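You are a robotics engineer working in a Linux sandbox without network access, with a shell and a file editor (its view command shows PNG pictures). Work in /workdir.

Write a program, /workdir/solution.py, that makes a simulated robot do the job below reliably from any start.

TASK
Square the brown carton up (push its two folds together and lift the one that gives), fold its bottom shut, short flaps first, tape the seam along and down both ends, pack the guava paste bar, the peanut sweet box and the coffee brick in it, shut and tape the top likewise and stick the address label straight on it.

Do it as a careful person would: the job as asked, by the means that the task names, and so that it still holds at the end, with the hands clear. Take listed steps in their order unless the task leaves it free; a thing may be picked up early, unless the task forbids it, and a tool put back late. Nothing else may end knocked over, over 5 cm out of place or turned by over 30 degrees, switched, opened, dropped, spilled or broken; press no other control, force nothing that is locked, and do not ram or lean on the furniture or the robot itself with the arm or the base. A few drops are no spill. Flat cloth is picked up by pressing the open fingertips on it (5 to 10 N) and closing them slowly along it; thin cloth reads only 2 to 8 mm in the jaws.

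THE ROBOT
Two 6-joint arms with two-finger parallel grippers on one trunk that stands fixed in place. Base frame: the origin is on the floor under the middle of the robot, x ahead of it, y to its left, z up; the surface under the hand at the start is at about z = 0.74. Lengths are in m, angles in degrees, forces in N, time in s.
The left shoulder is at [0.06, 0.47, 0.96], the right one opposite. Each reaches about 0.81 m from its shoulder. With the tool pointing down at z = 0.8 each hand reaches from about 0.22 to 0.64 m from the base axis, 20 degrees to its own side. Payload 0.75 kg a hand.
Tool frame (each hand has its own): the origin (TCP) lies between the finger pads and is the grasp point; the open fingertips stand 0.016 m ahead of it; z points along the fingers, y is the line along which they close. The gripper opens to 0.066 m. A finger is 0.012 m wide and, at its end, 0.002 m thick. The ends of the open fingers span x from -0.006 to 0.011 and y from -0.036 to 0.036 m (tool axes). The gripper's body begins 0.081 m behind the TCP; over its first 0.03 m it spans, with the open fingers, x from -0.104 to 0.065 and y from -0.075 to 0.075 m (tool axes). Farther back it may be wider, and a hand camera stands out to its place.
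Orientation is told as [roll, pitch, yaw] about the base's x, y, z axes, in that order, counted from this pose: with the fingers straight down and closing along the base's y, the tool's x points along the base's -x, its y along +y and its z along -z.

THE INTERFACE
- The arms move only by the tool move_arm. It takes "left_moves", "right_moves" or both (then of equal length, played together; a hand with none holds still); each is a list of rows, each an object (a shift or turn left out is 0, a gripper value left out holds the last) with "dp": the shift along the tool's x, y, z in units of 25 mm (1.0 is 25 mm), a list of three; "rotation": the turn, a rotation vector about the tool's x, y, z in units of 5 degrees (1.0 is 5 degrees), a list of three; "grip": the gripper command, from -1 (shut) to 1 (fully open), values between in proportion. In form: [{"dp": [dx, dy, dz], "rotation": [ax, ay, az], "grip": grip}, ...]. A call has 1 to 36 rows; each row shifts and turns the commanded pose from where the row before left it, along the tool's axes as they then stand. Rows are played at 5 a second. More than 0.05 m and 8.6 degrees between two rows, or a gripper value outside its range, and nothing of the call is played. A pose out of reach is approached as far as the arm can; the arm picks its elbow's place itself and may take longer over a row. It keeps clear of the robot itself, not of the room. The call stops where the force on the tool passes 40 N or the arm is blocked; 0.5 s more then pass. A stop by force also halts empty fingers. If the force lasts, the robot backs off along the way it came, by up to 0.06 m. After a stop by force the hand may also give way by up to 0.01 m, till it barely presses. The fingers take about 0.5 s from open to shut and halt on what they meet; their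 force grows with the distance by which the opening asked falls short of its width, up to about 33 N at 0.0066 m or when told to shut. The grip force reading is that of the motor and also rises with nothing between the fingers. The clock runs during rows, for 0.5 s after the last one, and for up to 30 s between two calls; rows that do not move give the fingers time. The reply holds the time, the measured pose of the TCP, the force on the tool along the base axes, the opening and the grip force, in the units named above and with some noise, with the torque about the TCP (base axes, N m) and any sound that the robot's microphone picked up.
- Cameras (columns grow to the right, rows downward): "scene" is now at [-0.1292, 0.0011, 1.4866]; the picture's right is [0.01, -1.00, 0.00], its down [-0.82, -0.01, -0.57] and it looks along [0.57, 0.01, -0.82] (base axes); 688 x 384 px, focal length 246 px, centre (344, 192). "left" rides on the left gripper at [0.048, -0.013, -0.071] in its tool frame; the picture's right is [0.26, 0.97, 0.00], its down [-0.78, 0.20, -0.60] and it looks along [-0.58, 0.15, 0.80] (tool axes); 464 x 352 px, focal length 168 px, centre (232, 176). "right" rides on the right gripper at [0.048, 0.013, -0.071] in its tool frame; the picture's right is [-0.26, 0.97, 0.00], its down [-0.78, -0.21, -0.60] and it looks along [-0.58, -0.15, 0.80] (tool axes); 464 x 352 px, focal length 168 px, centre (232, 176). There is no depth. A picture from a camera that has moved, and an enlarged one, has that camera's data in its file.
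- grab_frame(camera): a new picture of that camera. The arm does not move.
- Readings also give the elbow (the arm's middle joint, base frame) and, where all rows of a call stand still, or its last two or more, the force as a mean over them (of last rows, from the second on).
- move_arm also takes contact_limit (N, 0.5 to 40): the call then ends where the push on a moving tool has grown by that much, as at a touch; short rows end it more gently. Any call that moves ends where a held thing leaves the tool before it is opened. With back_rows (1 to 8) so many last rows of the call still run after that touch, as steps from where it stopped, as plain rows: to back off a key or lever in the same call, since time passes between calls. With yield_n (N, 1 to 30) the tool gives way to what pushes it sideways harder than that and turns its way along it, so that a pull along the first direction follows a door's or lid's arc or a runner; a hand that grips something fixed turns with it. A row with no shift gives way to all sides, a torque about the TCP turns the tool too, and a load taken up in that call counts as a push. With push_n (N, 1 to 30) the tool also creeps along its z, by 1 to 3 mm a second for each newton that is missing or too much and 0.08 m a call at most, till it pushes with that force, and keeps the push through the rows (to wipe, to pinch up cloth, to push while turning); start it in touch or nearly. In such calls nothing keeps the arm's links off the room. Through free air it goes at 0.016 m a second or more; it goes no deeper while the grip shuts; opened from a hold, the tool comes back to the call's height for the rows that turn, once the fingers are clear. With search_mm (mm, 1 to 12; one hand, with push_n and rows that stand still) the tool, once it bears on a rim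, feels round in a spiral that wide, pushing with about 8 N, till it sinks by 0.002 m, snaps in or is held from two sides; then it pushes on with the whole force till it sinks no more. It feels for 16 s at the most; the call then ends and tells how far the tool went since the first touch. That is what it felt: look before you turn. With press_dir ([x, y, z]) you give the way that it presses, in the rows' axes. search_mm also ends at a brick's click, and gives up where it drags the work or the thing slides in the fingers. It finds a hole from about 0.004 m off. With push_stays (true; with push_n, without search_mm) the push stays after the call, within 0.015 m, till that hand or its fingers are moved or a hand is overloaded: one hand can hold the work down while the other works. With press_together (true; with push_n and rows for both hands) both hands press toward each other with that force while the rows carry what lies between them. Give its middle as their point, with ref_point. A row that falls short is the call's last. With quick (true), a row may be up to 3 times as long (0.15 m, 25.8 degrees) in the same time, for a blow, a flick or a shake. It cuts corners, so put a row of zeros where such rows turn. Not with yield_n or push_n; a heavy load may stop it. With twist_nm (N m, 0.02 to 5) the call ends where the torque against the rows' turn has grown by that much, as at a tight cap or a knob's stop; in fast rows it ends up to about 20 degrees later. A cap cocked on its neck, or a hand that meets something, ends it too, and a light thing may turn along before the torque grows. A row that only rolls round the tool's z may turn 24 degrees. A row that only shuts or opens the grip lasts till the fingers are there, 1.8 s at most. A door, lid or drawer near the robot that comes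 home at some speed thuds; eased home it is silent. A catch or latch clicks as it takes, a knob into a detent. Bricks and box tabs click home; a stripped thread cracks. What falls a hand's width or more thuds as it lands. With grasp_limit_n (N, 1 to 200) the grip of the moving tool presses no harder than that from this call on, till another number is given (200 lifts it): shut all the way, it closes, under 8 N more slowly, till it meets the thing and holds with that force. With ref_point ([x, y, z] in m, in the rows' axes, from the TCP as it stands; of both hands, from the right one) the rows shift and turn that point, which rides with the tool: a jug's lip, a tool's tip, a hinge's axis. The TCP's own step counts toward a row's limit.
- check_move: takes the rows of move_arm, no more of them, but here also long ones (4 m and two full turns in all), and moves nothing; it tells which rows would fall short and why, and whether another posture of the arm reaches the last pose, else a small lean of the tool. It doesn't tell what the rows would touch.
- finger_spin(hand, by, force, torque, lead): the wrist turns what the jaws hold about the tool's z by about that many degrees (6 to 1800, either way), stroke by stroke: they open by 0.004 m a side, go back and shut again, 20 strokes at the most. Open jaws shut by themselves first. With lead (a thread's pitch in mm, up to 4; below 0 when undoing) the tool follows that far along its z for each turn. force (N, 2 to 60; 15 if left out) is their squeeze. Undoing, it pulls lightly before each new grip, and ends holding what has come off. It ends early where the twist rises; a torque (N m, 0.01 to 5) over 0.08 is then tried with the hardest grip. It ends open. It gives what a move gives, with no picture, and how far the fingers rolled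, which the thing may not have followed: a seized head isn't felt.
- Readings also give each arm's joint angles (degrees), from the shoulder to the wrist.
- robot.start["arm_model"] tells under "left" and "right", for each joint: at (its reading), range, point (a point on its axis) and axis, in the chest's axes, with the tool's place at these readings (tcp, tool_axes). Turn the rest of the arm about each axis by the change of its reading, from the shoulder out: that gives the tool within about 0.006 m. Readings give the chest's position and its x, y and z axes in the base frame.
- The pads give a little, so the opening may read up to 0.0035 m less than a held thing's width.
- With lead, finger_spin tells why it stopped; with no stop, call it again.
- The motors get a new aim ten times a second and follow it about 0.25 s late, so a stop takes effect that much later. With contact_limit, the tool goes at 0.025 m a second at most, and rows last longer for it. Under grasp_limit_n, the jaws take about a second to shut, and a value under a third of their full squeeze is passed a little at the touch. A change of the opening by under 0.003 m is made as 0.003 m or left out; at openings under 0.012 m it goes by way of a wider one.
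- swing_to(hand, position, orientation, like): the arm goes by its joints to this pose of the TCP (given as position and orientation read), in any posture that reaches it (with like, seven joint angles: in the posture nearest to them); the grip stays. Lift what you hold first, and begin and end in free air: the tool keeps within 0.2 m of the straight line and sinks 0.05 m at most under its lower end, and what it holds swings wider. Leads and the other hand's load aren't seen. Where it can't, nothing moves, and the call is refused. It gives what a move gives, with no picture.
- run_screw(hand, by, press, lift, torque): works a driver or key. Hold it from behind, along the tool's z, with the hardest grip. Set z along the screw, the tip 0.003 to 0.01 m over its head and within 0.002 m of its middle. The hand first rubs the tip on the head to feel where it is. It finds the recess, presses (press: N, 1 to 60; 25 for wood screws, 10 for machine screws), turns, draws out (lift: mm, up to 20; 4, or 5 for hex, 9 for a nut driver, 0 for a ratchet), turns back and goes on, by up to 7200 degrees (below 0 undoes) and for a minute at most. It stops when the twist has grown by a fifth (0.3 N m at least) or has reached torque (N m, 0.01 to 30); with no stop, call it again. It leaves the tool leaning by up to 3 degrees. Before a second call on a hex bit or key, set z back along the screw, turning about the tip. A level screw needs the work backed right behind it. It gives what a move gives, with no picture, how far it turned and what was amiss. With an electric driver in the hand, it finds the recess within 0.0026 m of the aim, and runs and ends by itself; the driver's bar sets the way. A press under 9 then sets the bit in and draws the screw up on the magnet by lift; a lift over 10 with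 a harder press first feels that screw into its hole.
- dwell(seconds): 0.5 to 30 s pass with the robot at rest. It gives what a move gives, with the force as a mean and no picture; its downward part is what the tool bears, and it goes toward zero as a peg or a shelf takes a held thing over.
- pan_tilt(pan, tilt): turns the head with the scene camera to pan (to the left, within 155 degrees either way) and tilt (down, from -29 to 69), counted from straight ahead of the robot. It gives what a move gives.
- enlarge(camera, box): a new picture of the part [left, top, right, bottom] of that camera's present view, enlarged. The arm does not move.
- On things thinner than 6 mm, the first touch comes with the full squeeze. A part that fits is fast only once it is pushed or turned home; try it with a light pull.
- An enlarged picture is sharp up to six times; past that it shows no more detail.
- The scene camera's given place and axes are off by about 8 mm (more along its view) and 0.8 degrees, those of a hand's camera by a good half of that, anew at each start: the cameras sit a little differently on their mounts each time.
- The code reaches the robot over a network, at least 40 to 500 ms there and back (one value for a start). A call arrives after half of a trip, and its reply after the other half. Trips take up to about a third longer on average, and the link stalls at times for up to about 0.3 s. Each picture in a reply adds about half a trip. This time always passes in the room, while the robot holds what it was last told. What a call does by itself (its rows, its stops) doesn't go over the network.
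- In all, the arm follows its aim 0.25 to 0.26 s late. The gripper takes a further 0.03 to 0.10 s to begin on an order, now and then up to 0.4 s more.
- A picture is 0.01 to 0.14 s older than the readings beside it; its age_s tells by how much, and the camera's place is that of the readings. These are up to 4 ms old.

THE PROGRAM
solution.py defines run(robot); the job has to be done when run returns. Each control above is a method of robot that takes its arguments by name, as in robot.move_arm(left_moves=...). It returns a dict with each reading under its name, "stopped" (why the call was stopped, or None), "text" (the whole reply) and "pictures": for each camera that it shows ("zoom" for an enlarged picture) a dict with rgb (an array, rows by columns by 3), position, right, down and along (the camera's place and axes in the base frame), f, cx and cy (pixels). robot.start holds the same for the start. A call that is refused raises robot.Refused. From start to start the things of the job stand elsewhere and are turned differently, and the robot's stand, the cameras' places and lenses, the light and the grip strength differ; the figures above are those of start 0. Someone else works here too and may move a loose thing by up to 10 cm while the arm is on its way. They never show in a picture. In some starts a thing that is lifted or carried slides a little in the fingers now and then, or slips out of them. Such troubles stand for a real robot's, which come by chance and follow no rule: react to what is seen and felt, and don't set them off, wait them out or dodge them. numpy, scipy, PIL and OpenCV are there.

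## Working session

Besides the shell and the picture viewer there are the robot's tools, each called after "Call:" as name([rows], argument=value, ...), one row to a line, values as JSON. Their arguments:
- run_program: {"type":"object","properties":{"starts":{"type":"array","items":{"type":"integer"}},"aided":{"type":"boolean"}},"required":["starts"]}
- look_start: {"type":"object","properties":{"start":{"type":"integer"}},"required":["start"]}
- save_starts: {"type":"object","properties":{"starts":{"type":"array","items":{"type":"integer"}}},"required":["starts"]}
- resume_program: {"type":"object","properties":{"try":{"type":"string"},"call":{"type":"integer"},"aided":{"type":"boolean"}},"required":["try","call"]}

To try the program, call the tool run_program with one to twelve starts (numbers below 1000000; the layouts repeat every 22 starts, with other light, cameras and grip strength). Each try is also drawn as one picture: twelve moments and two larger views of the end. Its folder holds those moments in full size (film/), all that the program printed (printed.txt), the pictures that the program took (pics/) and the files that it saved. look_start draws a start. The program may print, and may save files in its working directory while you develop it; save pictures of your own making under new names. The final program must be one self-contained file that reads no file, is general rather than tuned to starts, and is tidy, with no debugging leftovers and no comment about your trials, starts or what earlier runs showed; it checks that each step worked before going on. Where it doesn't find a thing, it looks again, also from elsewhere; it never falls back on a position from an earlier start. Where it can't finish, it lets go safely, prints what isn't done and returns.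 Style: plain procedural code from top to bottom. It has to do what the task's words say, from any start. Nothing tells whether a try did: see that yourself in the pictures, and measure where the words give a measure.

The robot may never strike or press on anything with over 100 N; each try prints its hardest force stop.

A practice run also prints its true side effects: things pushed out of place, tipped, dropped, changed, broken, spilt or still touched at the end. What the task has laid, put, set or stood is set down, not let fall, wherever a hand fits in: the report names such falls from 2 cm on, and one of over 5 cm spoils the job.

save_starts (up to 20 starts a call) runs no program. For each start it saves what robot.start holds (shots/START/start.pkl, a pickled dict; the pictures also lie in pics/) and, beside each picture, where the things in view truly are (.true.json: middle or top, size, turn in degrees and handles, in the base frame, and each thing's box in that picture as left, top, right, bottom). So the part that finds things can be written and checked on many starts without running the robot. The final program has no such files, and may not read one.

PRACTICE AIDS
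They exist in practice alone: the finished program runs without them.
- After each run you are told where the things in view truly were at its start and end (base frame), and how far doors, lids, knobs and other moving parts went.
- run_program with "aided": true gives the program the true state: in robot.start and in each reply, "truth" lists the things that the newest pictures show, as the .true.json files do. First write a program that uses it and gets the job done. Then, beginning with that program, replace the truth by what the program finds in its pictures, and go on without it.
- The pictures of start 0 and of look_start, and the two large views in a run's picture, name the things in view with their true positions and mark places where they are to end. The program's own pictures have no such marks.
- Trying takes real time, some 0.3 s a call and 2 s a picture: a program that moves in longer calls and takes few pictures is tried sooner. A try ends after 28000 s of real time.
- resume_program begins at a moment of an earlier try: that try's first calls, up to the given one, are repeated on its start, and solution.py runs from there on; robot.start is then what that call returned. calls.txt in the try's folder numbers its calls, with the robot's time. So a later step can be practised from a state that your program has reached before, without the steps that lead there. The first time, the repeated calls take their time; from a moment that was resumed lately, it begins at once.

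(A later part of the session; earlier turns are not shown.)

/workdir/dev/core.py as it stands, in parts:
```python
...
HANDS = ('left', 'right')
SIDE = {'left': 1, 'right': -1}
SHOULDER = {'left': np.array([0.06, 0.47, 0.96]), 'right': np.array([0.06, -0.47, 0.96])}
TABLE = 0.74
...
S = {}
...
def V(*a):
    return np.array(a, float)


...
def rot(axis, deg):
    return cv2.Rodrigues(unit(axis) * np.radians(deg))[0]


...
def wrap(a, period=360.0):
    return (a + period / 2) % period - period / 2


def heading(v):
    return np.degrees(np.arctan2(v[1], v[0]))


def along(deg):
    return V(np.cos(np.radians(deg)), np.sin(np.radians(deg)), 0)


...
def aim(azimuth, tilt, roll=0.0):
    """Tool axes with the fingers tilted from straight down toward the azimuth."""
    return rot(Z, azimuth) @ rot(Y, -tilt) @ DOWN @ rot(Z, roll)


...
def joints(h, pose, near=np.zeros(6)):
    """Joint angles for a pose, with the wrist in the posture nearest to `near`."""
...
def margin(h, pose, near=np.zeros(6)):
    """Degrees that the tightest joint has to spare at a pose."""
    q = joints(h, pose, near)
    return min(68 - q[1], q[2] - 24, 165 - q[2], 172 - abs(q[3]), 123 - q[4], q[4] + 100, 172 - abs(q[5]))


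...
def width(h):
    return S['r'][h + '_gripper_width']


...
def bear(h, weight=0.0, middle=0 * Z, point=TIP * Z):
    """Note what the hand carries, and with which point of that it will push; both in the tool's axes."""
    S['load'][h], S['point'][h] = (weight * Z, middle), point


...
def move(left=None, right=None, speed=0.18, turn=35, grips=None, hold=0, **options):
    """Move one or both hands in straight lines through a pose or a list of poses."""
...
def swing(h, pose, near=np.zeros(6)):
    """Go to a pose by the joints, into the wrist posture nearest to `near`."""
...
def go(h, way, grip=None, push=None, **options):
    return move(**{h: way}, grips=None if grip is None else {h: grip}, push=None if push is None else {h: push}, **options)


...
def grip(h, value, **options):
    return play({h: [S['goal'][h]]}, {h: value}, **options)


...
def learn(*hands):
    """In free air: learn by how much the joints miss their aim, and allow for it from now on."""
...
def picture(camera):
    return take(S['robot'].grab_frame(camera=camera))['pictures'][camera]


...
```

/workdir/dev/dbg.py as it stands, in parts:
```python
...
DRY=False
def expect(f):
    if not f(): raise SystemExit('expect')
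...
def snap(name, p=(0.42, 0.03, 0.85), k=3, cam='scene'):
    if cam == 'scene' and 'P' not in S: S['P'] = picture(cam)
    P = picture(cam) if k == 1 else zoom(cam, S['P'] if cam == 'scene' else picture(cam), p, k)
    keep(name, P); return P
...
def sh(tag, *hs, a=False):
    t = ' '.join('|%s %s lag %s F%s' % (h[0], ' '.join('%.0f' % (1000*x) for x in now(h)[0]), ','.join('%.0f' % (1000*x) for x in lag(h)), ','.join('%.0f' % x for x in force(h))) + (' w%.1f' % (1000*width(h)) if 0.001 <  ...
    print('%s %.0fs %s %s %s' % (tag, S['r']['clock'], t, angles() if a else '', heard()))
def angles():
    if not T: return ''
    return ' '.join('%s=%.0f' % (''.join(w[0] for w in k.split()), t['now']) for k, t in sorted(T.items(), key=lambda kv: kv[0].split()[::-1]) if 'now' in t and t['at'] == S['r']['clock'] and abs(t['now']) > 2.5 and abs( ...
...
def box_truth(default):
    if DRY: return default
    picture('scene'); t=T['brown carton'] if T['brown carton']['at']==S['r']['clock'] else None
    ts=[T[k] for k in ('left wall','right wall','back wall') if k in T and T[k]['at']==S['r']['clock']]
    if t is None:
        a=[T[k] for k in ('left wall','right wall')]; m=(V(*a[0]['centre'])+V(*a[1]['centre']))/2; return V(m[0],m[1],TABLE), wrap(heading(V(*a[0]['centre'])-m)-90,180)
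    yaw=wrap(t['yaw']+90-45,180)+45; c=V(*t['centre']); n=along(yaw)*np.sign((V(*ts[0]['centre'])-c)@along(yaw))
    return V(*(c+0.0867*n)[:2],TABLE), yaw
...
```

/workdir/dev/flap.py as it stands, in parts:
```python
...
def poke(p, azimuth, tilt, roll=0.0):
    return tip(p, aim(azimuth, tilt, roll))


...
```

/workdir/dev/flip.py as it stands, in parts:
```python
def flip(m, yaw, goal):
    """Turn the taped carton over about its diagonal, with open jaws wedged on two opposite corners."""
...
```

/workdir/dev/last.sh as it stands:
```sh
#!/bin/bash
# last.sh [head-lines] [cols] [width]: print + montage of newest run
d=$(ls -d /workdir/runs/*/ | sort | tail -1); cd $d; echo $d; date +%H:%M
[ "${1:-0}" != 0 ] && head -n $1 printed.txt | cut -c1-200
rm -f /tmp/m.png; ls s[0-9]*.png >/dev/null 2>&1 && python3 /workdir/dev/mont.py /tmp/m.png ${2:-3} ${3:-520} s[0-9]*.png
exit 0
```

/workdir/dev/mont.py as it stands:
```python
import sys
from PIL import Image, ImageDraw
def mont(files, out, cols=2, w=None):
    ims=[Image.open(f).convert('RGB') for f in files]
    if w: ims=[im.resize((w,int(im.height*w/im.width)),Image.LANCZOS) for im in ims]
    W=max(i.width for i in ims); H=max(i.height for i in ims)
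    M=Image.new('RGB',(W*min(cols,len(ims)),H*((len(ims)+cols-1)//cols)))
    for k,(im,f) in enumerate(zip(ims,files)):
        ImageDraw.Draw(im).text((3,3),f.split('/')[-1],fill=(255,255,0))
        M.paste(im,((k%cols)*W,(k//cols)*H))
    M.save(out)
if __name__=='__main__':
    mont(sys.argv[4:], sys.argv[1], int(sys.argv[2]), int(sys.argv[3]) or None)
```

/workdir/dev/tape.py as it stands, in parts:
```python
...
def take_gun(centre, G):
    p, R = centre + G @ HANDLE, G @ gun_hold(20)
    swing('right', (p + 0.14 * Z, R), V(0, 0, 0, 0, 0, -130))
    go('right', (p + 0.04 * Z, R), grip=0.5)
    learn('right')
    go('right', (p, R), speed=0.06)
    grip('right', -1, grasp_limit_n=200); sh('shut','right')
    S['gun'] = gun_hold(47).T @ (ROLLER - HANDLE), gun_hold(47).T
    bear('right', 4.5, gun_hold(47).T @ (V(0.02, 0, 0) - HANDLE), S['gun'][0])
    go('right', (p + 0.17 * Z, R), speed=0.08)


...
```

View /tmp/m.png

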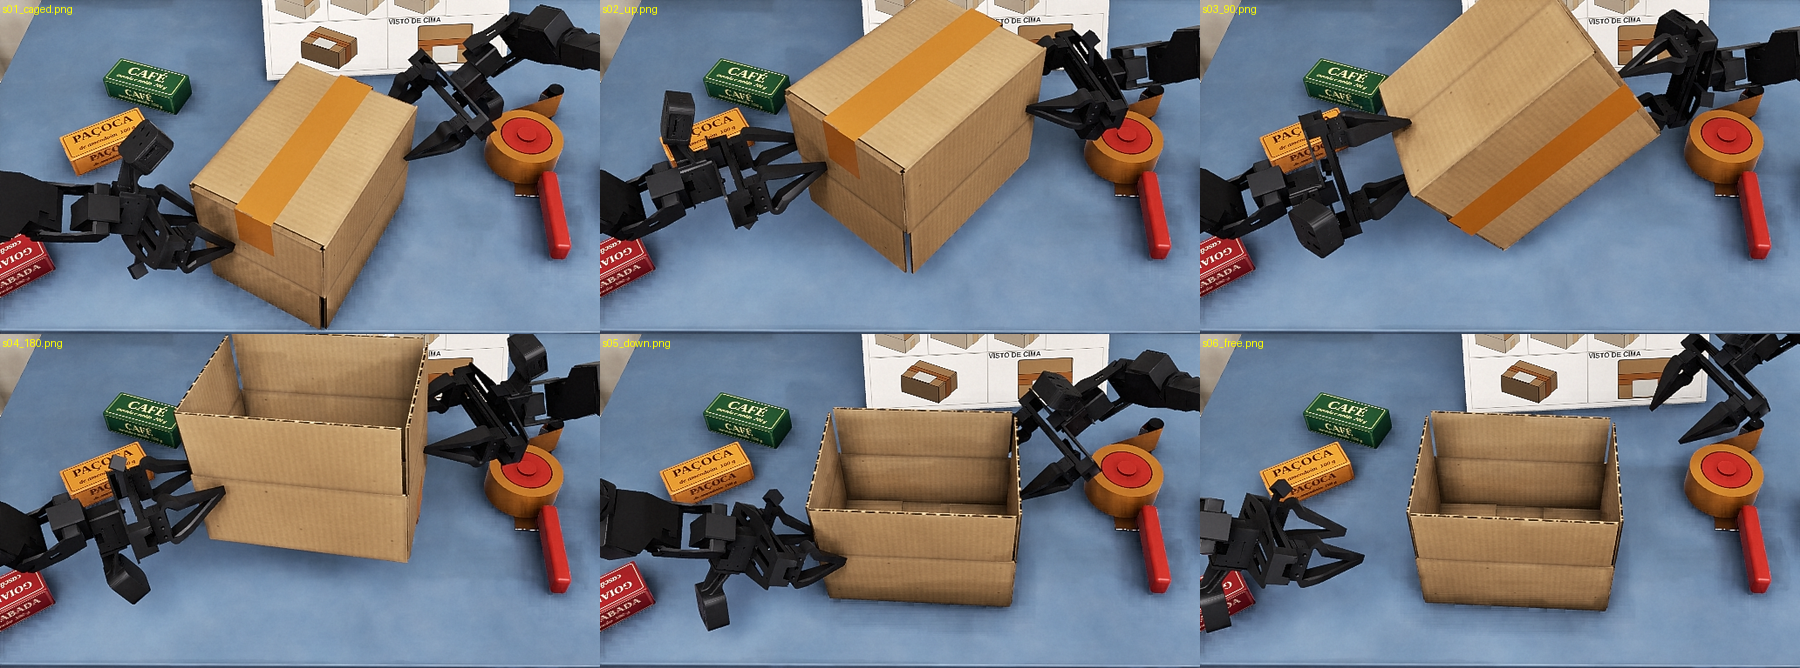

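```bash
cd /workdir/dev
cat tr.py; tail -1 ../runs/068_start5/calls.txt; python3 - <<'EOF'
import json,glob,numpy as np
for s in range(20):
    T={}
    for f in glob.glob('/workdir/shots/%d/pics/*.true.json'%s):
        d=json.load(open(f))
        for t in (d if isinstance(d,list) else d.get('things',d)): T[t['name']]=t
    o=[]
    for k in ('guava paste bar','peanut sweet box','coffee brick'):
        if k not in T: o.append('?'); continue
        t=T[k]; c=np.array(t['centre']); v=c[:2]-[0.06,0.47]; hd=np.degrees(np.arctan2(v[1],v[0]))
        o.append('%s(%.2f,%.2f) y%4.0f r%.2f rel%3.0f'%(k[0],c[0],c[1],t['yaw'],np.linalg.norm(v),(t['yaw']-hd+90)%180-90))
    l=T.get('leaflet'); print(s,' '.join(o), l and (l['centre'][:2],l['yaw']))
print(T.keys(), T['guava paste bar'], l)
EOF
```

```text
import json,numpy as np
def truth(s,cam='scene'):
    d=json.load(open(f'/workdir/shots/{s}/pics/000_{cam}.true.json')); d=d if isinstance(d,list) else d['things']
    return {t['name']:t for t in d}
216 397.5 s enlarge
0 g(0.31,0.35) y   1 r0.27 rel 26 p(0.46,0.33) y -27 r0.43 rel -7 c(0.65,0.32) y  19 r0.60 rel 33 None
1 g(0.35,0.34) y  89 r0.32 rel-68 p(0.62,0.38) y-100 r0.57 rel 89 c(0.68,0.24) y   6 r0.66 rel 26 None
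2 g(0.32,0.40) y 149 r0.27 rel-16 p(0.45,0.34) y -88 r0.41 rel-70 c(0.69,0.30) y  19 r0.65 rel 34 ([0.74, -0.115], -94.0)
3 g(0.39,0.41) y  57 r0.33 rel 68 p(0.53,0.40) y -79 r0.48 rel-71 c(0.68,0.30) y   1 r0.64 rel 16 None
4 g(0.33,0.41) y  55 r0.27 rel 68 p(0.44,0.36) y-106 r0.40 rel 89 c(0.56,0.36) y 105 r0.51 rel-63 None
5 g(0.33,0.42) y 126 r0.27 rel-43 p(0.56,0.33) y -58 r0.51 rel-43 c(0.68,0.29) y-110 r0.64 rel 86 None
6 g(0.32,0.36) y  90 r0.28 rel-67 p(0.41,0.41) y  96 r0.36 rel-74 c(0.54,0.37) y  62 r0.49 rel 73 None
7 g(0.32,0.41) y  84 r0.26 rel-84 p(0.42,0.45) y 100 r0.36 rel-77 c(0.52,0.39) y -95 r0.46 rel-85 ([0.742, 0.103], -82.0)
8 g(0.33,0.36) y  71 r0.29 rel-87 p(0.59,0.36) y  13 r0.54 rel 25 c(0.45,0.43) y-115 r0.39 rel 71 None
9 g(0.42,0.50) y 121 r0.36 rel-64 p(0.41,0.35) y 125 r0.37 rel-37 c(0.62,0.36) y   2 r0.57 rel 13 None
10 g(0.29,0.39) y  45 r0.25 rel 64 p(0.41,0.36) y -98 r0.36 rel-81 c(0.61,0.37) y  27 r0.55 rel 37 None
11 g(0.35,0.32) y -57 r0.32 rel-29 p(0.45,0.33) y  97 r0.42 rel-63 c(0.56,0.36) y -80 r0.52 rel-67 ([0.723, 0.114], -89.0)
12 g(0.32,0.40) y -70 r0.27 rel-54 p(0.52,0.36) y-118 r0.47 rel 76 c(0.65,0.38) y  68 r0.60 rel 77 ([0.72, 0.053], -96.0)
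13 g(0.30,0.40) y  87 r0.25 rel-77 p(0.45,0.37) y-149 r0.40 rel 46 c(0.60,0.37) y -43 r0.55 rel-32 None
14 g(0.37,0.41) y 110 r0.31 rel-58 p(0.50,0.43) y  81 r0.44 rel 86 c(0.64,0.32) y-129 r0.60 rel 65 None
15 g(0.32,0.38) y  45 r0.28 rel 64 p(0.44,0.34) y -94 r0.40 rel-74 c(0.64,0.34) y-147 r0.59 rel 46 None
16 g(0.33,0.40) y 175 r0.28 rel 10 p(0.47,0.38) y -97 r0.42 rel-84 c(0.62,0.40) y -21 r0.56 rel-14 None
17 g(0.39,0.34) y-101 r0.35 rel-80 p(0.53,0.37) y-174 r0.48 rel 19 c(0.68,0.25) y 118 r0.66 rel-42 None
18 g(0.41,0.29) y-177 r0.39 rel 30 p(0.60,0.38) y 136 r0.55 rel-35 c(0.70,0.16) y -80 r0.71 rel-54 None
19 g(0.41,0.33) y  85 r0.37 rel-73 p(0.53,0.39) y  80 r0.48 rel 89 c(0.67,0.31) y   0 r0.63 rel 14 None
dict_keys(['brown carton', 'guava paste bar', 'brown carton inside', 'peanut sweet box', 'coffee brick', 'address label', 'brown carton back bottom flap', 'brown carton back wall', 'brown carton front bottom flap', 'brown carton left bottom flap', 'brown carton left wall', 'brown carton back top flap', 'brown carton front top flap', 'brown carton left top flap', 'red tape gun']) {'name': 'guava paste bar', 'centre': [0.407, 0.328, 0.759], 'size': [0.11, 0.055, 0.038], 'yaw': 85.0, 'tilt': 0, 'foot_top_z': [0.74, 0.778], 'box': [168, 17, 247, 93]} None
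```

```bash
cd /workdir/dev && cat > pack.py <<'EOF'

# ---------------------------------------------------------------- packing

GOODS = {'guava paste bar': (V(0.11, 0.055, 0.038), 3.0), 'peanut sweet box': (V(0.125, 0.056, 0.038), 1.6), 'coffee brick': (V(0.13, 0.057, 0.042), 2.0)}
PITCH = 20


def ease(h, pose):
    """How comfortably a pose is reached: degrees to the nearest joint limit, or to a straight wrist."""
    q = joints(h, pose)
    return min(margin(h, pose), q[2] - 35, abs(q[4]) - 8)


def item_pose(p, azimuth, up=0.0, lean=0.0):
    """The left hand round an item whose underside has its middle at p."""
    turn = rot(along(azimuth), lean)
    R = turn @ aim(azimuth, PITCH)
    return p + up * Z + turn @ (0.028 * Z + 0.007 * along(azimuth)), R


def draw_near(p, yaw, size):
    """Press on an item that lies too far off, and drag it toward the shoulder."""
    out = heading(p - SHOULDER['left'])
    def fingers(d, z):
        return poke(p - d * along(out) + (size[2] + z) * Z, out, 45)
    way = np.linalg.norm((p - SHOULDER['left'])[:2]) - 0.52
    swing('left', fingers(0.03, 0.08))
    go('left', fingers(0, 0.025), grip=0); learn('left')
    go('left', fingers(0, 0.004), speed=0.03, push_n=5, press_dir=list(fingers(0, 0)[1].T @ -Z), hold=5); sh('on','left')
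    go('left', fingers(way, 0.004), speed=0.05, push_n=5, press_dir=list(fingers(0, 0)[1].T @ -Z)); sh('drawn','left')
    go('left', fingers(way, 0.1)); learn('left')


def pick(name, p, yaw):
    size, weight = GOODS[name]
    azimuth = max((yaw, yaw + 180), key=lambda a: min(ease('left', item_pose(p, a, z)) for z in (0, 0.1)))
    swing('left', item_pose(p, azimuth, 0.13))
    go('left', item_pose(p, azimuth, 0.07), grip=1)
    go('left', item_pose(p, azimuth, 0.045), speed=0.05); learn('left'); go('left', item_pose(p, azimuth, 0.04), speed=0.05); sh('over','left'); snap('over',k=1,cam='left')
    go('left', item_pose(p, azimuth), speed=0.05); sh('round','left')
    grip('left', -1, grasp_limit_n=8); sh('shut','left'); print(S['r']['left_grip_force'])
    expect(lambda: 0.045 < width('left') < 0.062)
    bear('left', weight, 0 * Z)
    go('left', item_pose(p, azimuth, 0.08), speed=0.1)
    go('left', item_pose(p + 0.3 * (V(0.4, 0.35, TABLE) - p), azimuth, 0.22))


def place(m, yaw, side):
    """Lay the held item across the carton's floor: at its left end (1), its right end (-1) or in the middle (0)."""
    def at(n, e, z, lean):
        return item_pose(m + n * along(yaw) + e * along(yaw + 90) + (0.0075 + z) * Z, yaw, 0, lean)
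    swing('left', at(0, 0.2, 0.23, -10))
    go('left', at(0.008, 0.02, 0.215, -10))
    go('left', at(0.008, 0.02, 0.19, -10), speed=0.05); learn('left'); snap('entry',k=1,cam='left')
    go('left', [at(0.008, 0.01, 0.11, -5), at(-0.003, 0.01 + 0.02 * side, 0.07, 10 * side)], speed=0.08); sh('in','left',a=True)
    go('left', [at(0, 0.01 + 0.06 * side, 0.03, 22 * side), at(0, 0.089 * side, 0.012 * abs(side), 25 * side)], speed=0.05, hold=1); sh('down','left',a=True); snap('down'); print(T[S['item']]['centre'],T[S['item']]['tilt'])
    bear('left')
    grip('left', 1)
    go('left', [at(0, 0.075 * side, 0.045, 22 * side), at(-0.003, 0.01 + 0.02 * side, 0.08, 10 * side), at(0.005, 0.01, 0.13, -5), at(0.005, 0.03, 0.19, -10)], speed=0.1); snap('out',k=1,cam='left'); sh('out','left',a=True)
    go('left', at(0, 0.2, 0.23, -10))
EOF
cat > e27.py <<'EOF'
def good(name):
    if DRY: return {'guava paste bar':(V(0.328,0.419,0.74),126),'peanut sweet box':(V(0.555,0.333,0.74),-58),'coffee brick':(V(0.679,0.294,0.74),-110) if 'drawn' not in S else (V(0.56,0.33,0.74),-110)}[name]
    picture('scene'); t=T[name]; print(name,t['centre'],t['yaw'],t['tilt'],t['at']==S['r']['clock']); return V(*t['centre'][:2],TABLE),t['yaw']
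def main(robot):
    if not DRY: move(**{h:(S['goal'][h][0]+V(0,SIDE[h]*0.05,0.12),S['goal'][h][1]) for h in HANDS})
    swing('right',poke(V(0.35,-0.35,0.95),0,10))
    for name,side in zip(GOODS,(-1,1,0)):
        S['item']=name; p,yaw=good(name)
        if max(ease('left',item_pose(p,a,0.05)) for a in (yaw,yaw+180))<5:
            draw_near(p,yaw,GOODS[name][0]); S['drawn']=1; p,yaw=good(name)
        pick(name,p,yaw)
        m,y=box_truth((V(0.422,0.008,0.74),-3))
        place(m,y,side)
        if not DRY: print({k:(((V(*T[k]['centre'])-m)@rot(Z,y)*1000).round(),T[k]['yaw'],T[k]['tilt']) for k in GOODS if T[k]['at']>S['r']['clock']-8 and T[k]['centre'][1]<0.15})
EOF
cat core.py dbg.py flap.py pack.py e27.py > ../solution.py; python3 dry.py 2>&1 | cut -c1-150
```

```text
swing right [ 25. -12. 122.  -5.  61.  27.] 43
swing left [ -18.    3.  122.   12.   72. -150.] 22
0.0
swing left [-35.   6.  96.   3.  56. -35.] 62
Traceback (most recent call last):
  File "/workdir/dev/dry.py", line 33, in <module>
    begin(Fake()); main(S['robot'])
                   ~~~~^^^^^^^^^^^^
  File "<string>", line 561, in main
  File "<string>", line 544, in place
KeyError: 'guava paste bar'
```

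```bash
cd /workdir/dev && sed -i "s/; print(T\[S\['item'\]\]\['centre'\],T\[S\['item'\]\]\['tilt'\])//" pack.py && cat core.py dbg.py flap.py pack.py e27.py > ../solution.py; python3 dry.py 2>&1 | cut -c1-150
```

```text
swing right [ 25. -12. 122.  -5.  61.  27.] 43
swing left [ -18.    3.  122.   12.   72. -150.] 22
0.0
swing left [-35.   6.  96.   3.  56. -35.] 62
swing left [-10.  28.  84. -18.  56.  56.] 40
0.0
swing left [-35.   6.  96.   3.  56. -35.] 62
swing left [-16.  32.  91.   0.  11.   0.] 36
draw_near 516 l m=25 q=[-16  43  83   0   9   0] q5min=9 dq4=0
draw_near 517 l m=22 q=[-16  46  83   0   6   0] q5min=6 dq4=0
draw_near 518 l m=24 q=[-16  44  86   0   5   0] q5min=0 dq4=0
draw_near 519 l m=43 q=[-16  25 117   0  -7   0] q5min=2 dq4=0
swing left [-22.  37.  68.  21.  77. -97.] 31
0.0
swing left [-35.   6.  96.   3.  56. -35.] 62
```

```bash
cd /workdir/dev && python3 - <<'EOF'
s=open('pack.py').read()
s=s.replace("""        return poke(p - d * along(out) + (size[2] + z) * Z, out, 45)
    way = np.linalg.norm((p - SHOULDER['left'])[:2]) - 0.52
""","""        return poke(p - d * along(out) + (size[2] + z) * Z, out, np.interp(way - d, (0, 0.2), (12, 40)))
    way = np.linalg.norm((p - SHOULDER['left'])[:2]) - 0.52
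""")
open('pack.py','w').write(s)
EOF
cat core.py dbg.py flap.py pack.py e27.py > ../solution.py; python3 dry.py 2>&1 | cut -c1-150 | grep -v swing
```

```text
0.0
0.0
0.0
```

Call:
resume_program(try="068_start5", call=216, aided=true)

```text
start 5: the program ran to its end; ended at 452 s after 42 calls; force stops 1, the hardest at 40 N; side effects: yd sweets is still touched; yd carton left top is still touched; yd carton back top is still touched; yd guava was dropped, not set down; guava paste bar was let fall 9 cm into its place; picture: runs/069_start5/film.png
truly, at the start (base frame, m): brown carton middle [0.386, 0.149, 0.742], turned -90.0 degrees; guava paste bar middle [0.328, 0.419, 0.759], turned 126.0 degrees; brown carton inside top [0.342, 0.149, 0.828], turned -90.0 degrees; peanut sweet box middle [0.555, 0.333, 0.759], turned -58.0 degrees; coffee brick middle [0.679, 0.294, 0.761], turned -110.0 degrees; address label middle [0.41, -0.486, 0.815], turned -89.0 degrees; brown carton left wall middle [0.386, 0.184, 0.749], turned to 2.0 degrees (shut 90.0, open 0.0); brown carton left top flap middle [0.476, 0.185, 0.749], turned to 0.0 degrees (shut 90.0, open 0.0); brown carton left bottom flap middle [0.296, 0.184, 0.749], turned to 0.0 degrees (shut 90.0, open 0.0); brown carton back bottom flap middle [0.293, -0.021, 0.752], turned to 0.0 degrees (shut 90.0, open 0.0); brown carton front top flap middle [0.48, 0.149, 0.742], turned to 0.0 degrees (shut 90.0, open 0.0); brown carton back wall middle [0.387, -0.021, 0.752], turned to 178.0 degrees (shut 90.0, open 0.0); brown carton front bottom flap middle [0.293, 0.148, 0.742], turned to 0.0 degrees (shut 90.0, open 0.0); brown carton back top flap middle [0.481, -0.02, 0.752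], turned to 0.0 degrees (shut 90.0, open 0.0)
truly, at the end (base frame, m): brown carton middle [0.457, -0.083, 0.847], turned -89.0 degrees; guava paste bar middle [0.432, 0.049, 0.767], turned 2.0 degrees; peanut sweet box middle [0.364, -0.012, 0.814], turned 4.0 degrees; coffee brick middle [0.679, 0.294, 0.761], turned -110.0 degrees; address label middle [0.41, -0.486, 0.815], turned -89.0 degrees; brown carton left wall middle [0.369, 0.017, 0.782], turned to 89.1 degrees (shut 90.0, open 0.0); brown carton left top flap middle [0.368, 0.033, 0.864], turned to 43.9 degrees (shut 90.0, open 0.0); brown carton left bottom flap middle [0.371, -0.044, 0.766], turned to 89.9 degrees (shut 90.0, open 0.0); brown carton front bottom flap middle [0.415, -0.111, 0.804], turned to 90.1 degrees (shut 90.0, open 0.0); brown carton back bottom flap middle [0.328, -0.115, 0.804], turned to 90.2 degrees (shut 90.0, open 0.0); brown carton back wall middle [0.283, -0.089, 0.846], turned to 90.9 degrees (shut 90.0, open 0.0); brown carton front top flap middle [0.454, -0.033, 0.927], turned to 0.5 degrees (shut 90.0, open 0.0); brown carton back top flap middle [0.281, -0.039, 0.926], turned to -0.2 degrees (shut 90.0, open 0.0); brown carton right bottom flap middle [0.372, -0.177, 0.849], turned to 89.9 degrees (shut 90.0, open 0.0); brown carton right wall middle [0.372, -0.189, 0.912], turned to 89.1 degrees (shut 90.0, open 0.0); brown carton right top flap middle [0.37, -0.141, 0.988], turned to -0.1 degrees (shut 90.0, open 0.0)
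truly, parts that move: brown carton left wall turns from 90 (shut) to 0 (open) degrees: 2 at the start, 2 to 89.2 on the way, 89.1 at the end; brown carton left top flap turns from 90 (shut) to 0 (open) degrees: 0 at the start, -1.1 to 43.9 on the way, 43.9 at the end; brown carton left bottom flap turns from 90 (shut) to 0 (open) degrees: 0 at the start, 0 to 90 on the way, 89.9 at the end; brown carton back bottom flap turns from 90 (shut) to 0 (open) degrees: 0 at the start, 0 to 90.3 on the way, 90.2 at the end; brown carton front top flap turns from 90 (shut) to 0 (open) degrees: 0 at the start, 0 to 0.7 on the way, 0.5 at the end; brown carton back wall turns from 90 (shut) to 0 (open) degrees: 178 at the start, 90.8 to 178 on the way, 90.9 at the end; brown carton front bottom flap turns from 90 (shut) to 0 (open) degrees: 0 at the start, 0 to 90.2 on the way, 90.1 at the end; brown carton back top flap turns from 90 (shut) to 0 (open) degrees: 0 at the start, -0.5 to 1.4 on the way, -0.2 at the end
guava paste bar [0.328, 0.419, 0.759] 126.0 0 True
over 408s |l 321 426 808 lag 3,-1,0 F-3,1,3  
round 410s |l 324 425 770 lag -0,-0,-2 F1,-1,3  
shut 411s |l 324 426 768 lag -0,-2,-0 F-2,1,4 w54.5  
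6.8
in 422s |l 427 0 855 lag -1,4,-10 F5,-6,11 w55.4  in[374, -130, 748] -91.0 
  stop: row 11 (left hand): passed its limit at 40 N 
down 425s |l 446 -65 855 lag 0,0,0 F8,-10,2 w53.1 ltf=3 in[392, -170, 748] -91.0 
out 430s |l 430 43 976 lag 6,1,-11 F8,-11,-0  br[472, -121, 792] -85.0 
{'guava paste bar': (array([10., 16., 27.]), 1.0, 90)}
peanut sweet box [0.555, 0.333, 0.759] -58.0 0 True
over 436s |l 559 328 808 lag 0,-1,-0 F1,0,4  
round 438s |l 559 328 769 lag -0,-1,-1 F1,0,2  
shut 439s |l 558 327 769 lag 1,0,-1 F-6,1,3 w55.8  
5.3
  !reach left [ 0.3945 -0.0727  0.9926] [-63.  56.  16.  15.  92. -67.]
  !reach left [ 0.3984 -0.1025  0.9817] [-64.  58.  16.  15.  90. -68.]
  !reach left [ 0.3986 -0.1045  0.9518] [-64.  60.  16.  15.  88. -69.]
in 451s |l 372 -43 852 lag 16,-60,-7 F3,-5,13 w55.1 ltf=3 br[462, -115, 807] -87.0 
  !reach left [ 0.3874 -0.0974  0.8381] [-67.  71.  16.  23.  97. -68.]
[('left hand out of reach, approached as far as the arm can', 'row 5 (row 5: joint 2 at its end (1 is at the shoulder); short by 0.007 m and 2.0 degrees)')]
ABORT SystemExit('reach') [('main', 561), ('place', 544), ('go', 266), ('move', 249), ('play', 220), ('said', 341)]
```

```bash
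cd /workdir/dev && ./last.sh 0 4 440
```

```text
/workdir/runs/069_start5/
05:03
```

View /tmp/m.png

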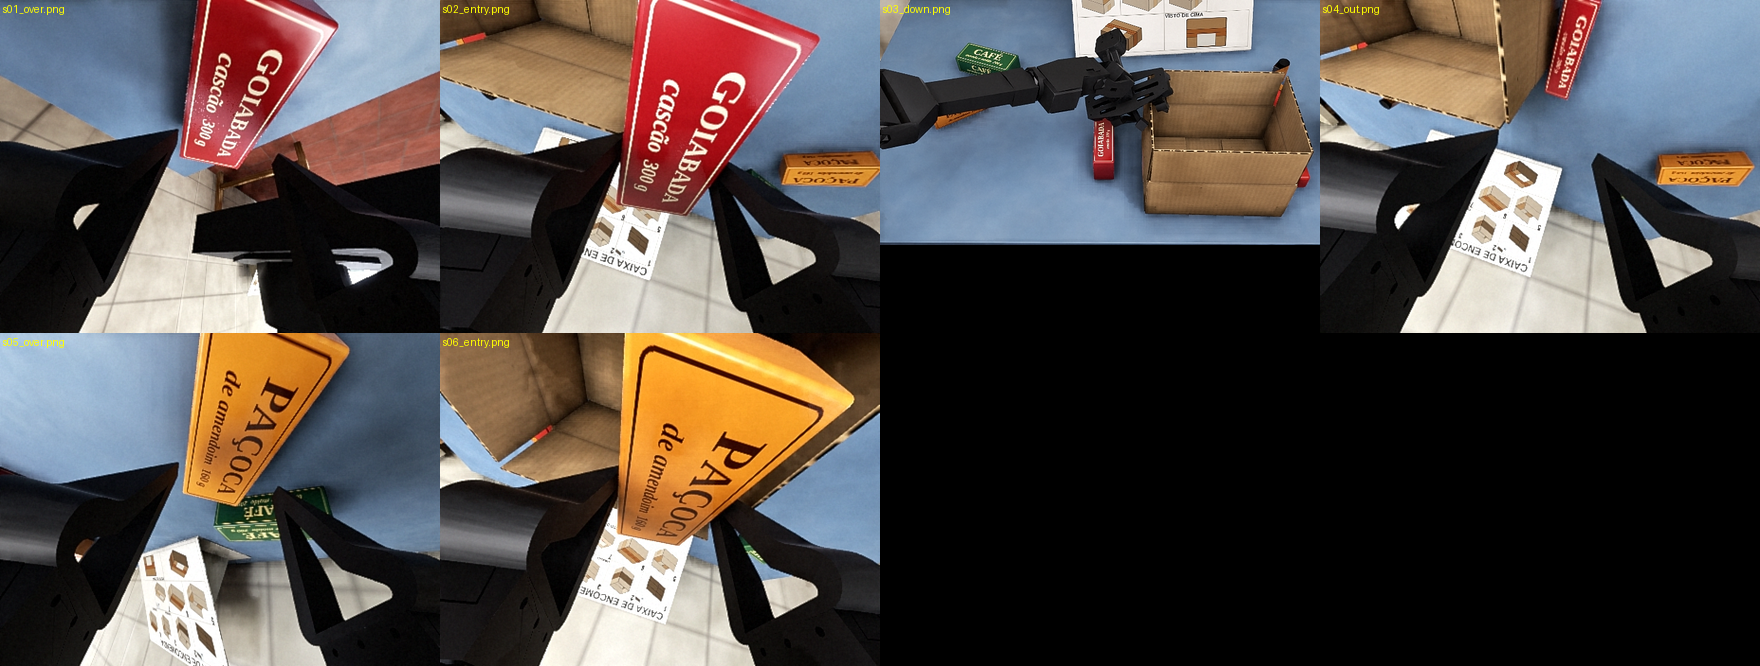

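```bash
cd /workdir/runs/069_start5 && sed -n '217,240p' calls.txt | tr '\n' ';'; ls film pics | head -40 | tr '\n' ' '; python3 - <<'EOF'
import json
for f in ('s01_over','s02_entry'):
    d=json.load(open(f+'.json')); print({k:(v.get('centre',v.get('top')),v['at']) for k,v in d['truth'].items() if k in('brown carton','inside','left wall')}, d['r']['clock'], d['r']['left_position'])
EOF
```

```text
217 398.9 s move_arm;218 401.4 s swing_to;219 401.4 s grab_frame;220 405.1 s swing_to;221 406.1 s move_arm;222 407.2 s move_arm;223 408.0 s move_arm;224 408.1 s grab_frame;225 409.5 s move_arm;226 411.1 s move_arm;227 412.4 s move_arm;228 413.8 s move_arm;229 413.9 s grab_frame;230 416.1 s swing_to;231 417.9 s move_arm;232 419.1 s move_arm;233 419.2 s grab_frame;234 422.2 s move_arm;235 424.8 s move_arm;236 424.9 s grab_frame;237 425.0 s enlarge;238 426.3 s move_arm;239 429.7 s move_arm;240 429.8 s grab_frame;film: 00_363s.png 01_382s.png 02_382s.png 03_401s.png 04_414s.png 05_414s.png 06_425s.png 07_425s.png 08_431s.png 09_442s.png 10_442s.png 11_452s.png  pics: 263_zoom.json 263_zoom.png 266_scene.json 266_scene.png 271_left.json 271_left.png 276_scene.json 276_scene.png 280_left.json 280_left.png 283_scene.json 283_scene.png 284_zoom.json 284_zoom.png 287_left.json 287_left.png 289_scene.json 289_scene.png 294_left.json 294_left.png 299_scene.json 299_scene.png 303_left.json 303_left.png {'brown carton': ([0.509, 0.005, 0.792], 408.0), 'left wall': ([0.428, 0.13, 0.792], 408.0)} 408.0 [0.3211, 0.4259, 0.8077]
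{'brown carton': ([0.476, -0.097, 0.792], 419.1), 'left wall': ([0.383, 0.019, 0.792], 419.1)} 419.1 [0.4435, 0.0354, 0.9653]
```

View /workdir/runs/069_start5/film.png

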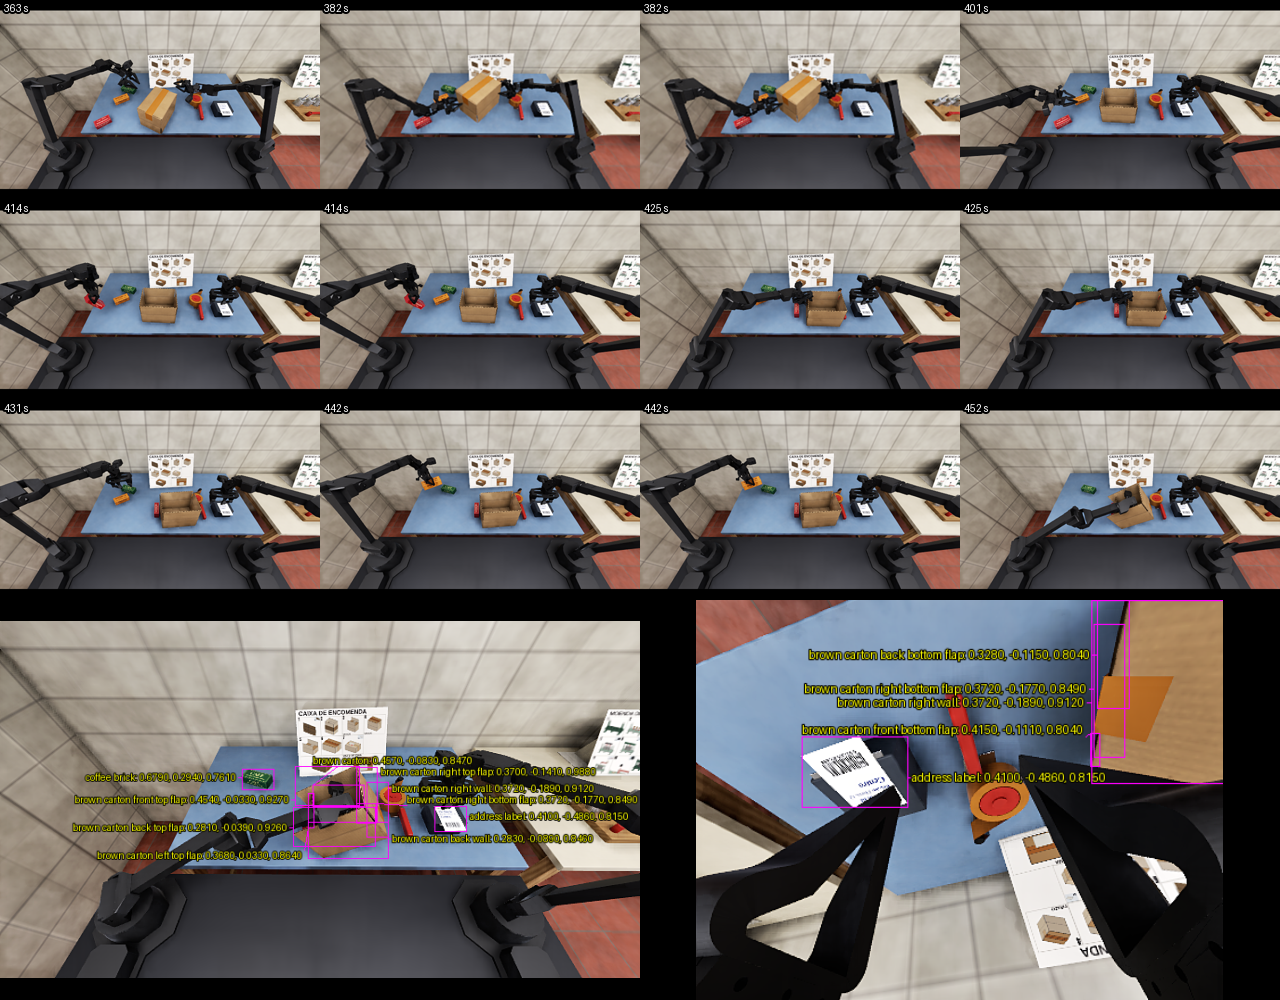

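```bash
cd /workdir/runs/069_start5 && python3 - <<'EOF'
import json
for f,k in (('s02_entry','guava paste bar'),('s06_entry','peanut sweet box')):
    d=json.load(open(f+'.json')); print(d['truth'][k], d['r']['left_position'], d['r']['left_orientation']); print({k:v for k,v in d['truth'].items() if k=='left top flap'})
EOF
python3 /workdir/dev/mont.py /tmp/m.png 2 800 pics/276_scene.png film/06_425s.png
```

```text
{'name': 'guava paste bar', 'centre': [0.433, 0.037, 0.95], 'size': [0.11, 0.055, 0.038], 'yaw': 0.0, 'tilt': 15, 'foot_top_z': [0.917, 0.984], 'at': 419.1} [0.4435, 0.0354, 0.9653] [-10.7, -20.1, 1.4]
{'left top flap': {'name': 'brown carton left top flap', 'centre': [0.383, 0.017, 0.882], 'handles': [[0.383, 0.016, 0.917]], 'moves': 'turns', 'axis': [1.0, 0.06, 0.0], 'pivot': [0.383, 0.019, 0.839], 'now': 2.0, 'shut_open': [90.0, 0.0], 'at': 419.1}}
{'name': 'peanut sweet box', 'centre': [0.381, -0.076, 0.945], 'size': [0.125, 0.056, 0.038], 'yaw': 4.0, 'tilt': 9, 'foot_top_z': [0.919, 0.97], 'at': 447.7} [0.3851, -0.0766, 0.9568] [-10.7, -20.0, 8.5]
{'left top flap': {'name': 'brown carton left top flap', 'centre': [0.375, -0.009, 0.882], 'handles': [[0.374, -0.008, 0.917]], 'moves': 'turns', 'axis': [0.99, 0.11, 0.0], 'pivot': [0.375, -0.009, 0.839], 'now': -1.1, 'shut_open': [90.0, 0.0], 'at': 447.7}}
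```

```bash
cd /workdir/dev && cat > e28.py <<'EOF'
def main(robot):
    m,yaw=box_truth((V(0.422,0.008,0.74),-3)); bear('left',3.0,0*Z)
    def at(n, e, z, lean):
        return item_pose(m + n * along(yaw) + e * along(yaw + 90) + (0.0075 + z) * Z, yaw, 0, lean)
    def st(tag):
        b=box_truth(None); g=T['guava paste bar']; sh(tag,'left'); print('   ',b,g['centre'],g['tilt'],g['foot_top_z'],g['at'])
    st('start')
    swing('left', at(0, 0.2, 0.23, -10)); st('swung')
    for e in (0.17,0.14,0.1,0.02):
        go('left', at(0.008, e, 0.215, -10)); st('e')
EOF
cat core.py dbg.py flap.py pack.py e28.py > ../solution.py
```

```text
(no output)
```

Call:
resume_program(try="069_start5", call=229, aided=true)

```text
start 5: the program ran to its end; ended at 421 s after 12 calls; force stops 0; side effects: yd guava is still touched; picture: runs/070_start5/film.png
truly, at the start (base frame, m): brown carton middle [0.386, 0.149, 0.742], turned -90.0 degrees; guava paste bar middle [0.328, 0.419, 0.759], turned 126.0 degrees; brown carton inside top [0.342, 0.149, 0.828], turned -90.0 degrees; peanut sweet box middle [0.555, 0.333, 0.759], turned -58.0 degrees; coffee brick middle [0.679, 0.294, 0.761], turned -110.0 degrees; address label middle [0.41, -0.486, 0.815], turned -89.0 degrees; brown carton left wall middle [0.386, 0.184, 0.749], turned to 2.0 degrees (shut 90.0, open 0.0); brown carton left top flap middle [0.476, 0.185, 0.749], turned to 0.0 degrees (shut 90.0, open 0.0); brown carton left bottom flap middle [0.296, 0.184, 0.749], turned to 0.0 degrees (shut 90.0, open 0.0); brown carton back bottom flap middle [0.293, -0.021, 0.752], turned to 0.0 degrees (shut 90.0, open 0.0); brown carton front top flap middle [0.48, 0.149, 0.742], turned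 to 0.0 degrees (shut 90.0, open 0.0); brown carton back wall middle [0.387, -0.021, 0.752], turned to 178.0 degrees (shut 90.0, open 0.0); brown carton front bottom flap middle [0.293, 0.148, 0.742], turned to 0.0 degrees (shut 90.0, open 0.0); brown carton back top flap middle [0.481, -0.02, 0.752], turned to 0.0 degrees (shut 90.0, open 0.0)
truly, at the end (base frame, m): brown carton middle [0.493, -0.129, 0.792], turned -93.0 degrees; guava paste bar middle [0.431, 0.033, 0.965], turned 17.0 degrees; peanut sweet box middle [0.555, 0.333, 0.759], turned -58.0 degrees; coffee brick middle [0.679, 0.294, 0.761], turned -110.0 degrees; address label middle [0.41, -0.486, 0.815], turned -89.0 degrees; brown carton left top flap middle [0.413, -0.005, 0.882], turned to 1.3 degrees (shut 90.0, open 0.0); brown carton right top flap middle [0.4, -0.247, 0.882], turned to -0.1 degrees (shut 90.0, open 0.0); brown carton left wall middle [0.413, -0.004, 0.792], turned to 89.1 degrees (shut 90.0, open 0.0); brown carton front top flap middle [0.493, -0.129, 0.886], turned to 0.4 degrees (shut 90.0, open 0.0); brown carton right wall middle [0.4, -0.247, 0.792], turned to 89.1 degrees (shut 90.0, open 0.0); brown carton back top flap middle [0.319, -0.122, 0.886], turned to -0.4 degrees (shut 90.0, open 0.0); label feeder middle [0.436, -0.485, 0.777], turned -89.0 degrees; brown carton left bottom flap middle [0.411, -0.047, 0.746], turned to 89.9 degrees (shut 90.0, open 0.0); brown carton right bottom flap middle [0.402, -0.204, 0.746], turned to 89.9 degrees (shut 90.0, open 0.0); red tape gun middle [0.501, -0.308, 0.769], turned -4.0 degrees; brown carton back wall middle [0.32, -0.122, 0.792], turned to 90.9 degrees (shut 90.0, open 0.0)
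truly, parts that move: brown carton left wall turns from 90 (shut) to 0 (open) degrees: 2 at the start, 2 to 89.1 on the way, 89.1 at the end; brown carton left top flap turns from 90 (shut) to 0 (open) degrees: 0 at the start, 0 to 1.3 on the way, 1.3 at the end; brown carton left bottom flap turns from 90 (shut) to 0 (open) degrees: 0 at the start, 0 to 90 on the way, 89.9 at the end; brown carton back bottom flap turns from 90 (shut) to 0 (open) degrees: 0 at the start, 0 to 90.2 on the way, 90.2 at the end; brown carton front top flap turns from 90 (shut) to 0 (open) degrees: 0 at the start, 0 to 0.4 on the way, 0.4 at the end; brown carton back wall turns from 90 (shut) to 0 (open) degrees: 178 at the start, 90.9 to 178 on the way, 90.9 at the end; brown carton front bottom flap turns from 90 (shut) to 0 (open) degrees: 0 at the start, 0 to 90.1 on the way, 90.1 at the end; brown carton back top flap turns from 90 (shut) to 0 (open) degrees: 0 at the start, -0.4 to 0 on the way, -0.4 at the end
start 414s |l 346 406 987 lag 0,0,0 F2,0,-8 w54.1  
    (array([0.4224, 0.0095, 0.74  ]), -3.0) [0.347, 0.399, 0.963] 64 [0.904, 1.022] 414.0
swung 416s |l 438 211 1004 lag 2,2,1 F-6,5,-4 w54.1  
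    (array([0.4224, 0.0095, 0.74  ]), -3.0) [0.433, 0.21, 0.98] 64 [0.918, 1.042] 416.5
e 417s |l 446 180 990 lag 1,4,-0 F-7,4,-4 w54.1  
    (array([0.4224, 0.0095, 0.74  ]), -3.0) [0.44, 0.178, 0.967] 64 [0.905, 1.029] 417.4
e 418s |l 447 152 990 lag -2,1,0 F-7,7,-6 w54.1  
    (array([ 0.4194, -0.007 ,  0.74  ]), -2.0) [0.441, 0.151, 0.967] 63 [0.905, 1.028] 418.2
e 419s |l 442 112 990 lag 1,2,1 F-7,8,-6 w54.1  
    (array([ 0.4144, -0.047 ,  0.74  ]), -2.0) [0.436, 0.111, 0.966] 63 [0.904, 1.028] 419.3
e 421s |l 437 33 988 lag 2,1,2 F-7,11,-6 w54.1  
    (array([ 0.4064, -0.1245,  0.74  ]), -3.0) [0.431, 0.033, 0.964] 63 [0.903, 1.026] 420.6
```

```bash
cd /workdir/dev
python3 - <<'EOF'
s=open('pack.py').read()
s=s.replace("turn @ (0.028 * Z + 0.007 * along(azimuth))","turn @ (0.035 * Z - 0.002 * along(azimuth))")
s=s.replace("grasp_limit_n=8","grasp_limit_n=200")
s=s.replace("""    go('left', item_pose(p + 0.3 * (V(0.4, 0.35, TABLE) - p), azimuth, 0.22))
""","""    go('left', item_pose(p + 0.3 * (V(0.4, 0.35, TABLE) - p), azimuth, 0.22)); item('up')
""")
s=s.replace("""    go('left', at(0.008, 0.02, 0.215, -10))
    go('left', at(0.008, 0.02, 0.19, -10), speed=0.05); learn('left'); snap('entry',k=1,cam='left')
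    go('left', [at(0.008, 0.01, 0.11, -5), at(-0.003, 0.01 + 0.02 * side, 0.07, 10 * side)], speed=0.08); sh('in','left',a=True)
    go('left', [at(0, 0.01 + 0.06 * side, 0.03, 22 * side), at(0, 0.089 * side, 0.012 * abs(side), 25 * side)], speed=0.05, hold=1); sh('down','left',a=True); snap('down')
""","""    go('left', at(0, 0.03, 0.215, -10))
    go('left', at(0, 0.03, 0.195, -10), speed=0.05); learn('left'); snap('entry',k=1,cam='left'); item('entry')
    go('left', [at(0, 0.02, 0.165, -8), at(0.02, 0.015, 0.125, -5), at(0.02, 0.01, 0.08, 0), at(0.006, 0.02 * side, 0.055, 10 * side)], speed=0.08); item('in')
    go('left', [at(0.006, 0.06 * side, 0.03, 22 * side), at(0.01, 0.089 * side, 0.012 * abs(side), 25 * side)], speed=0.05, hold=1); item('down'); snap('down')
""")
s=s.replace("[at(0, 0.075 * side, 0.045, 22 * side), at(-0.003, 0.01 + 0.02 * side, 0.08, 10 * side), at(0.005, 0.01, 0.13, -5), at(0.005, 0.03, 0.19, -10)]","[at(0.012, 0.075 * side, 0.04, 22 * side), at(0.016, 0.02 * side, 0.07, 10 * side), at(0.02, 0.01, 0.12, -5), at(0.02, 0.03, 0.19, -10)]")
s=s.replace("sh('out','left',a=True)","item('out')")
open('pack.py','w').write(s)
s=open('dbg.py').read()
s+='''def item(tag):
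    if DRY: return
    picture('left'); m,y=box_truth(None); g=T[S['item']]; sh(tag,'left',a=False); print('     box',(1000*m[:2]).round(),y,'item',((V(*g['centre'])-m)@rot(Z,y)*1000).round(),round(wrap(g['yaw']-y,180)),'tilt',g['tilt'],angles().split(' br')[0].split(' in')[0])
'''
open('dbg.py','w').write(s)
EOF
sed -i '/if not DRY: print({k/d' e27.py
cat core.py dbg.py flap.py pack.py e27.py > ../solution.py; python3 dry.py 2>&1 | cut -c1-150 | grep -v swing
```

```text
0.0
0.0
0.0
```

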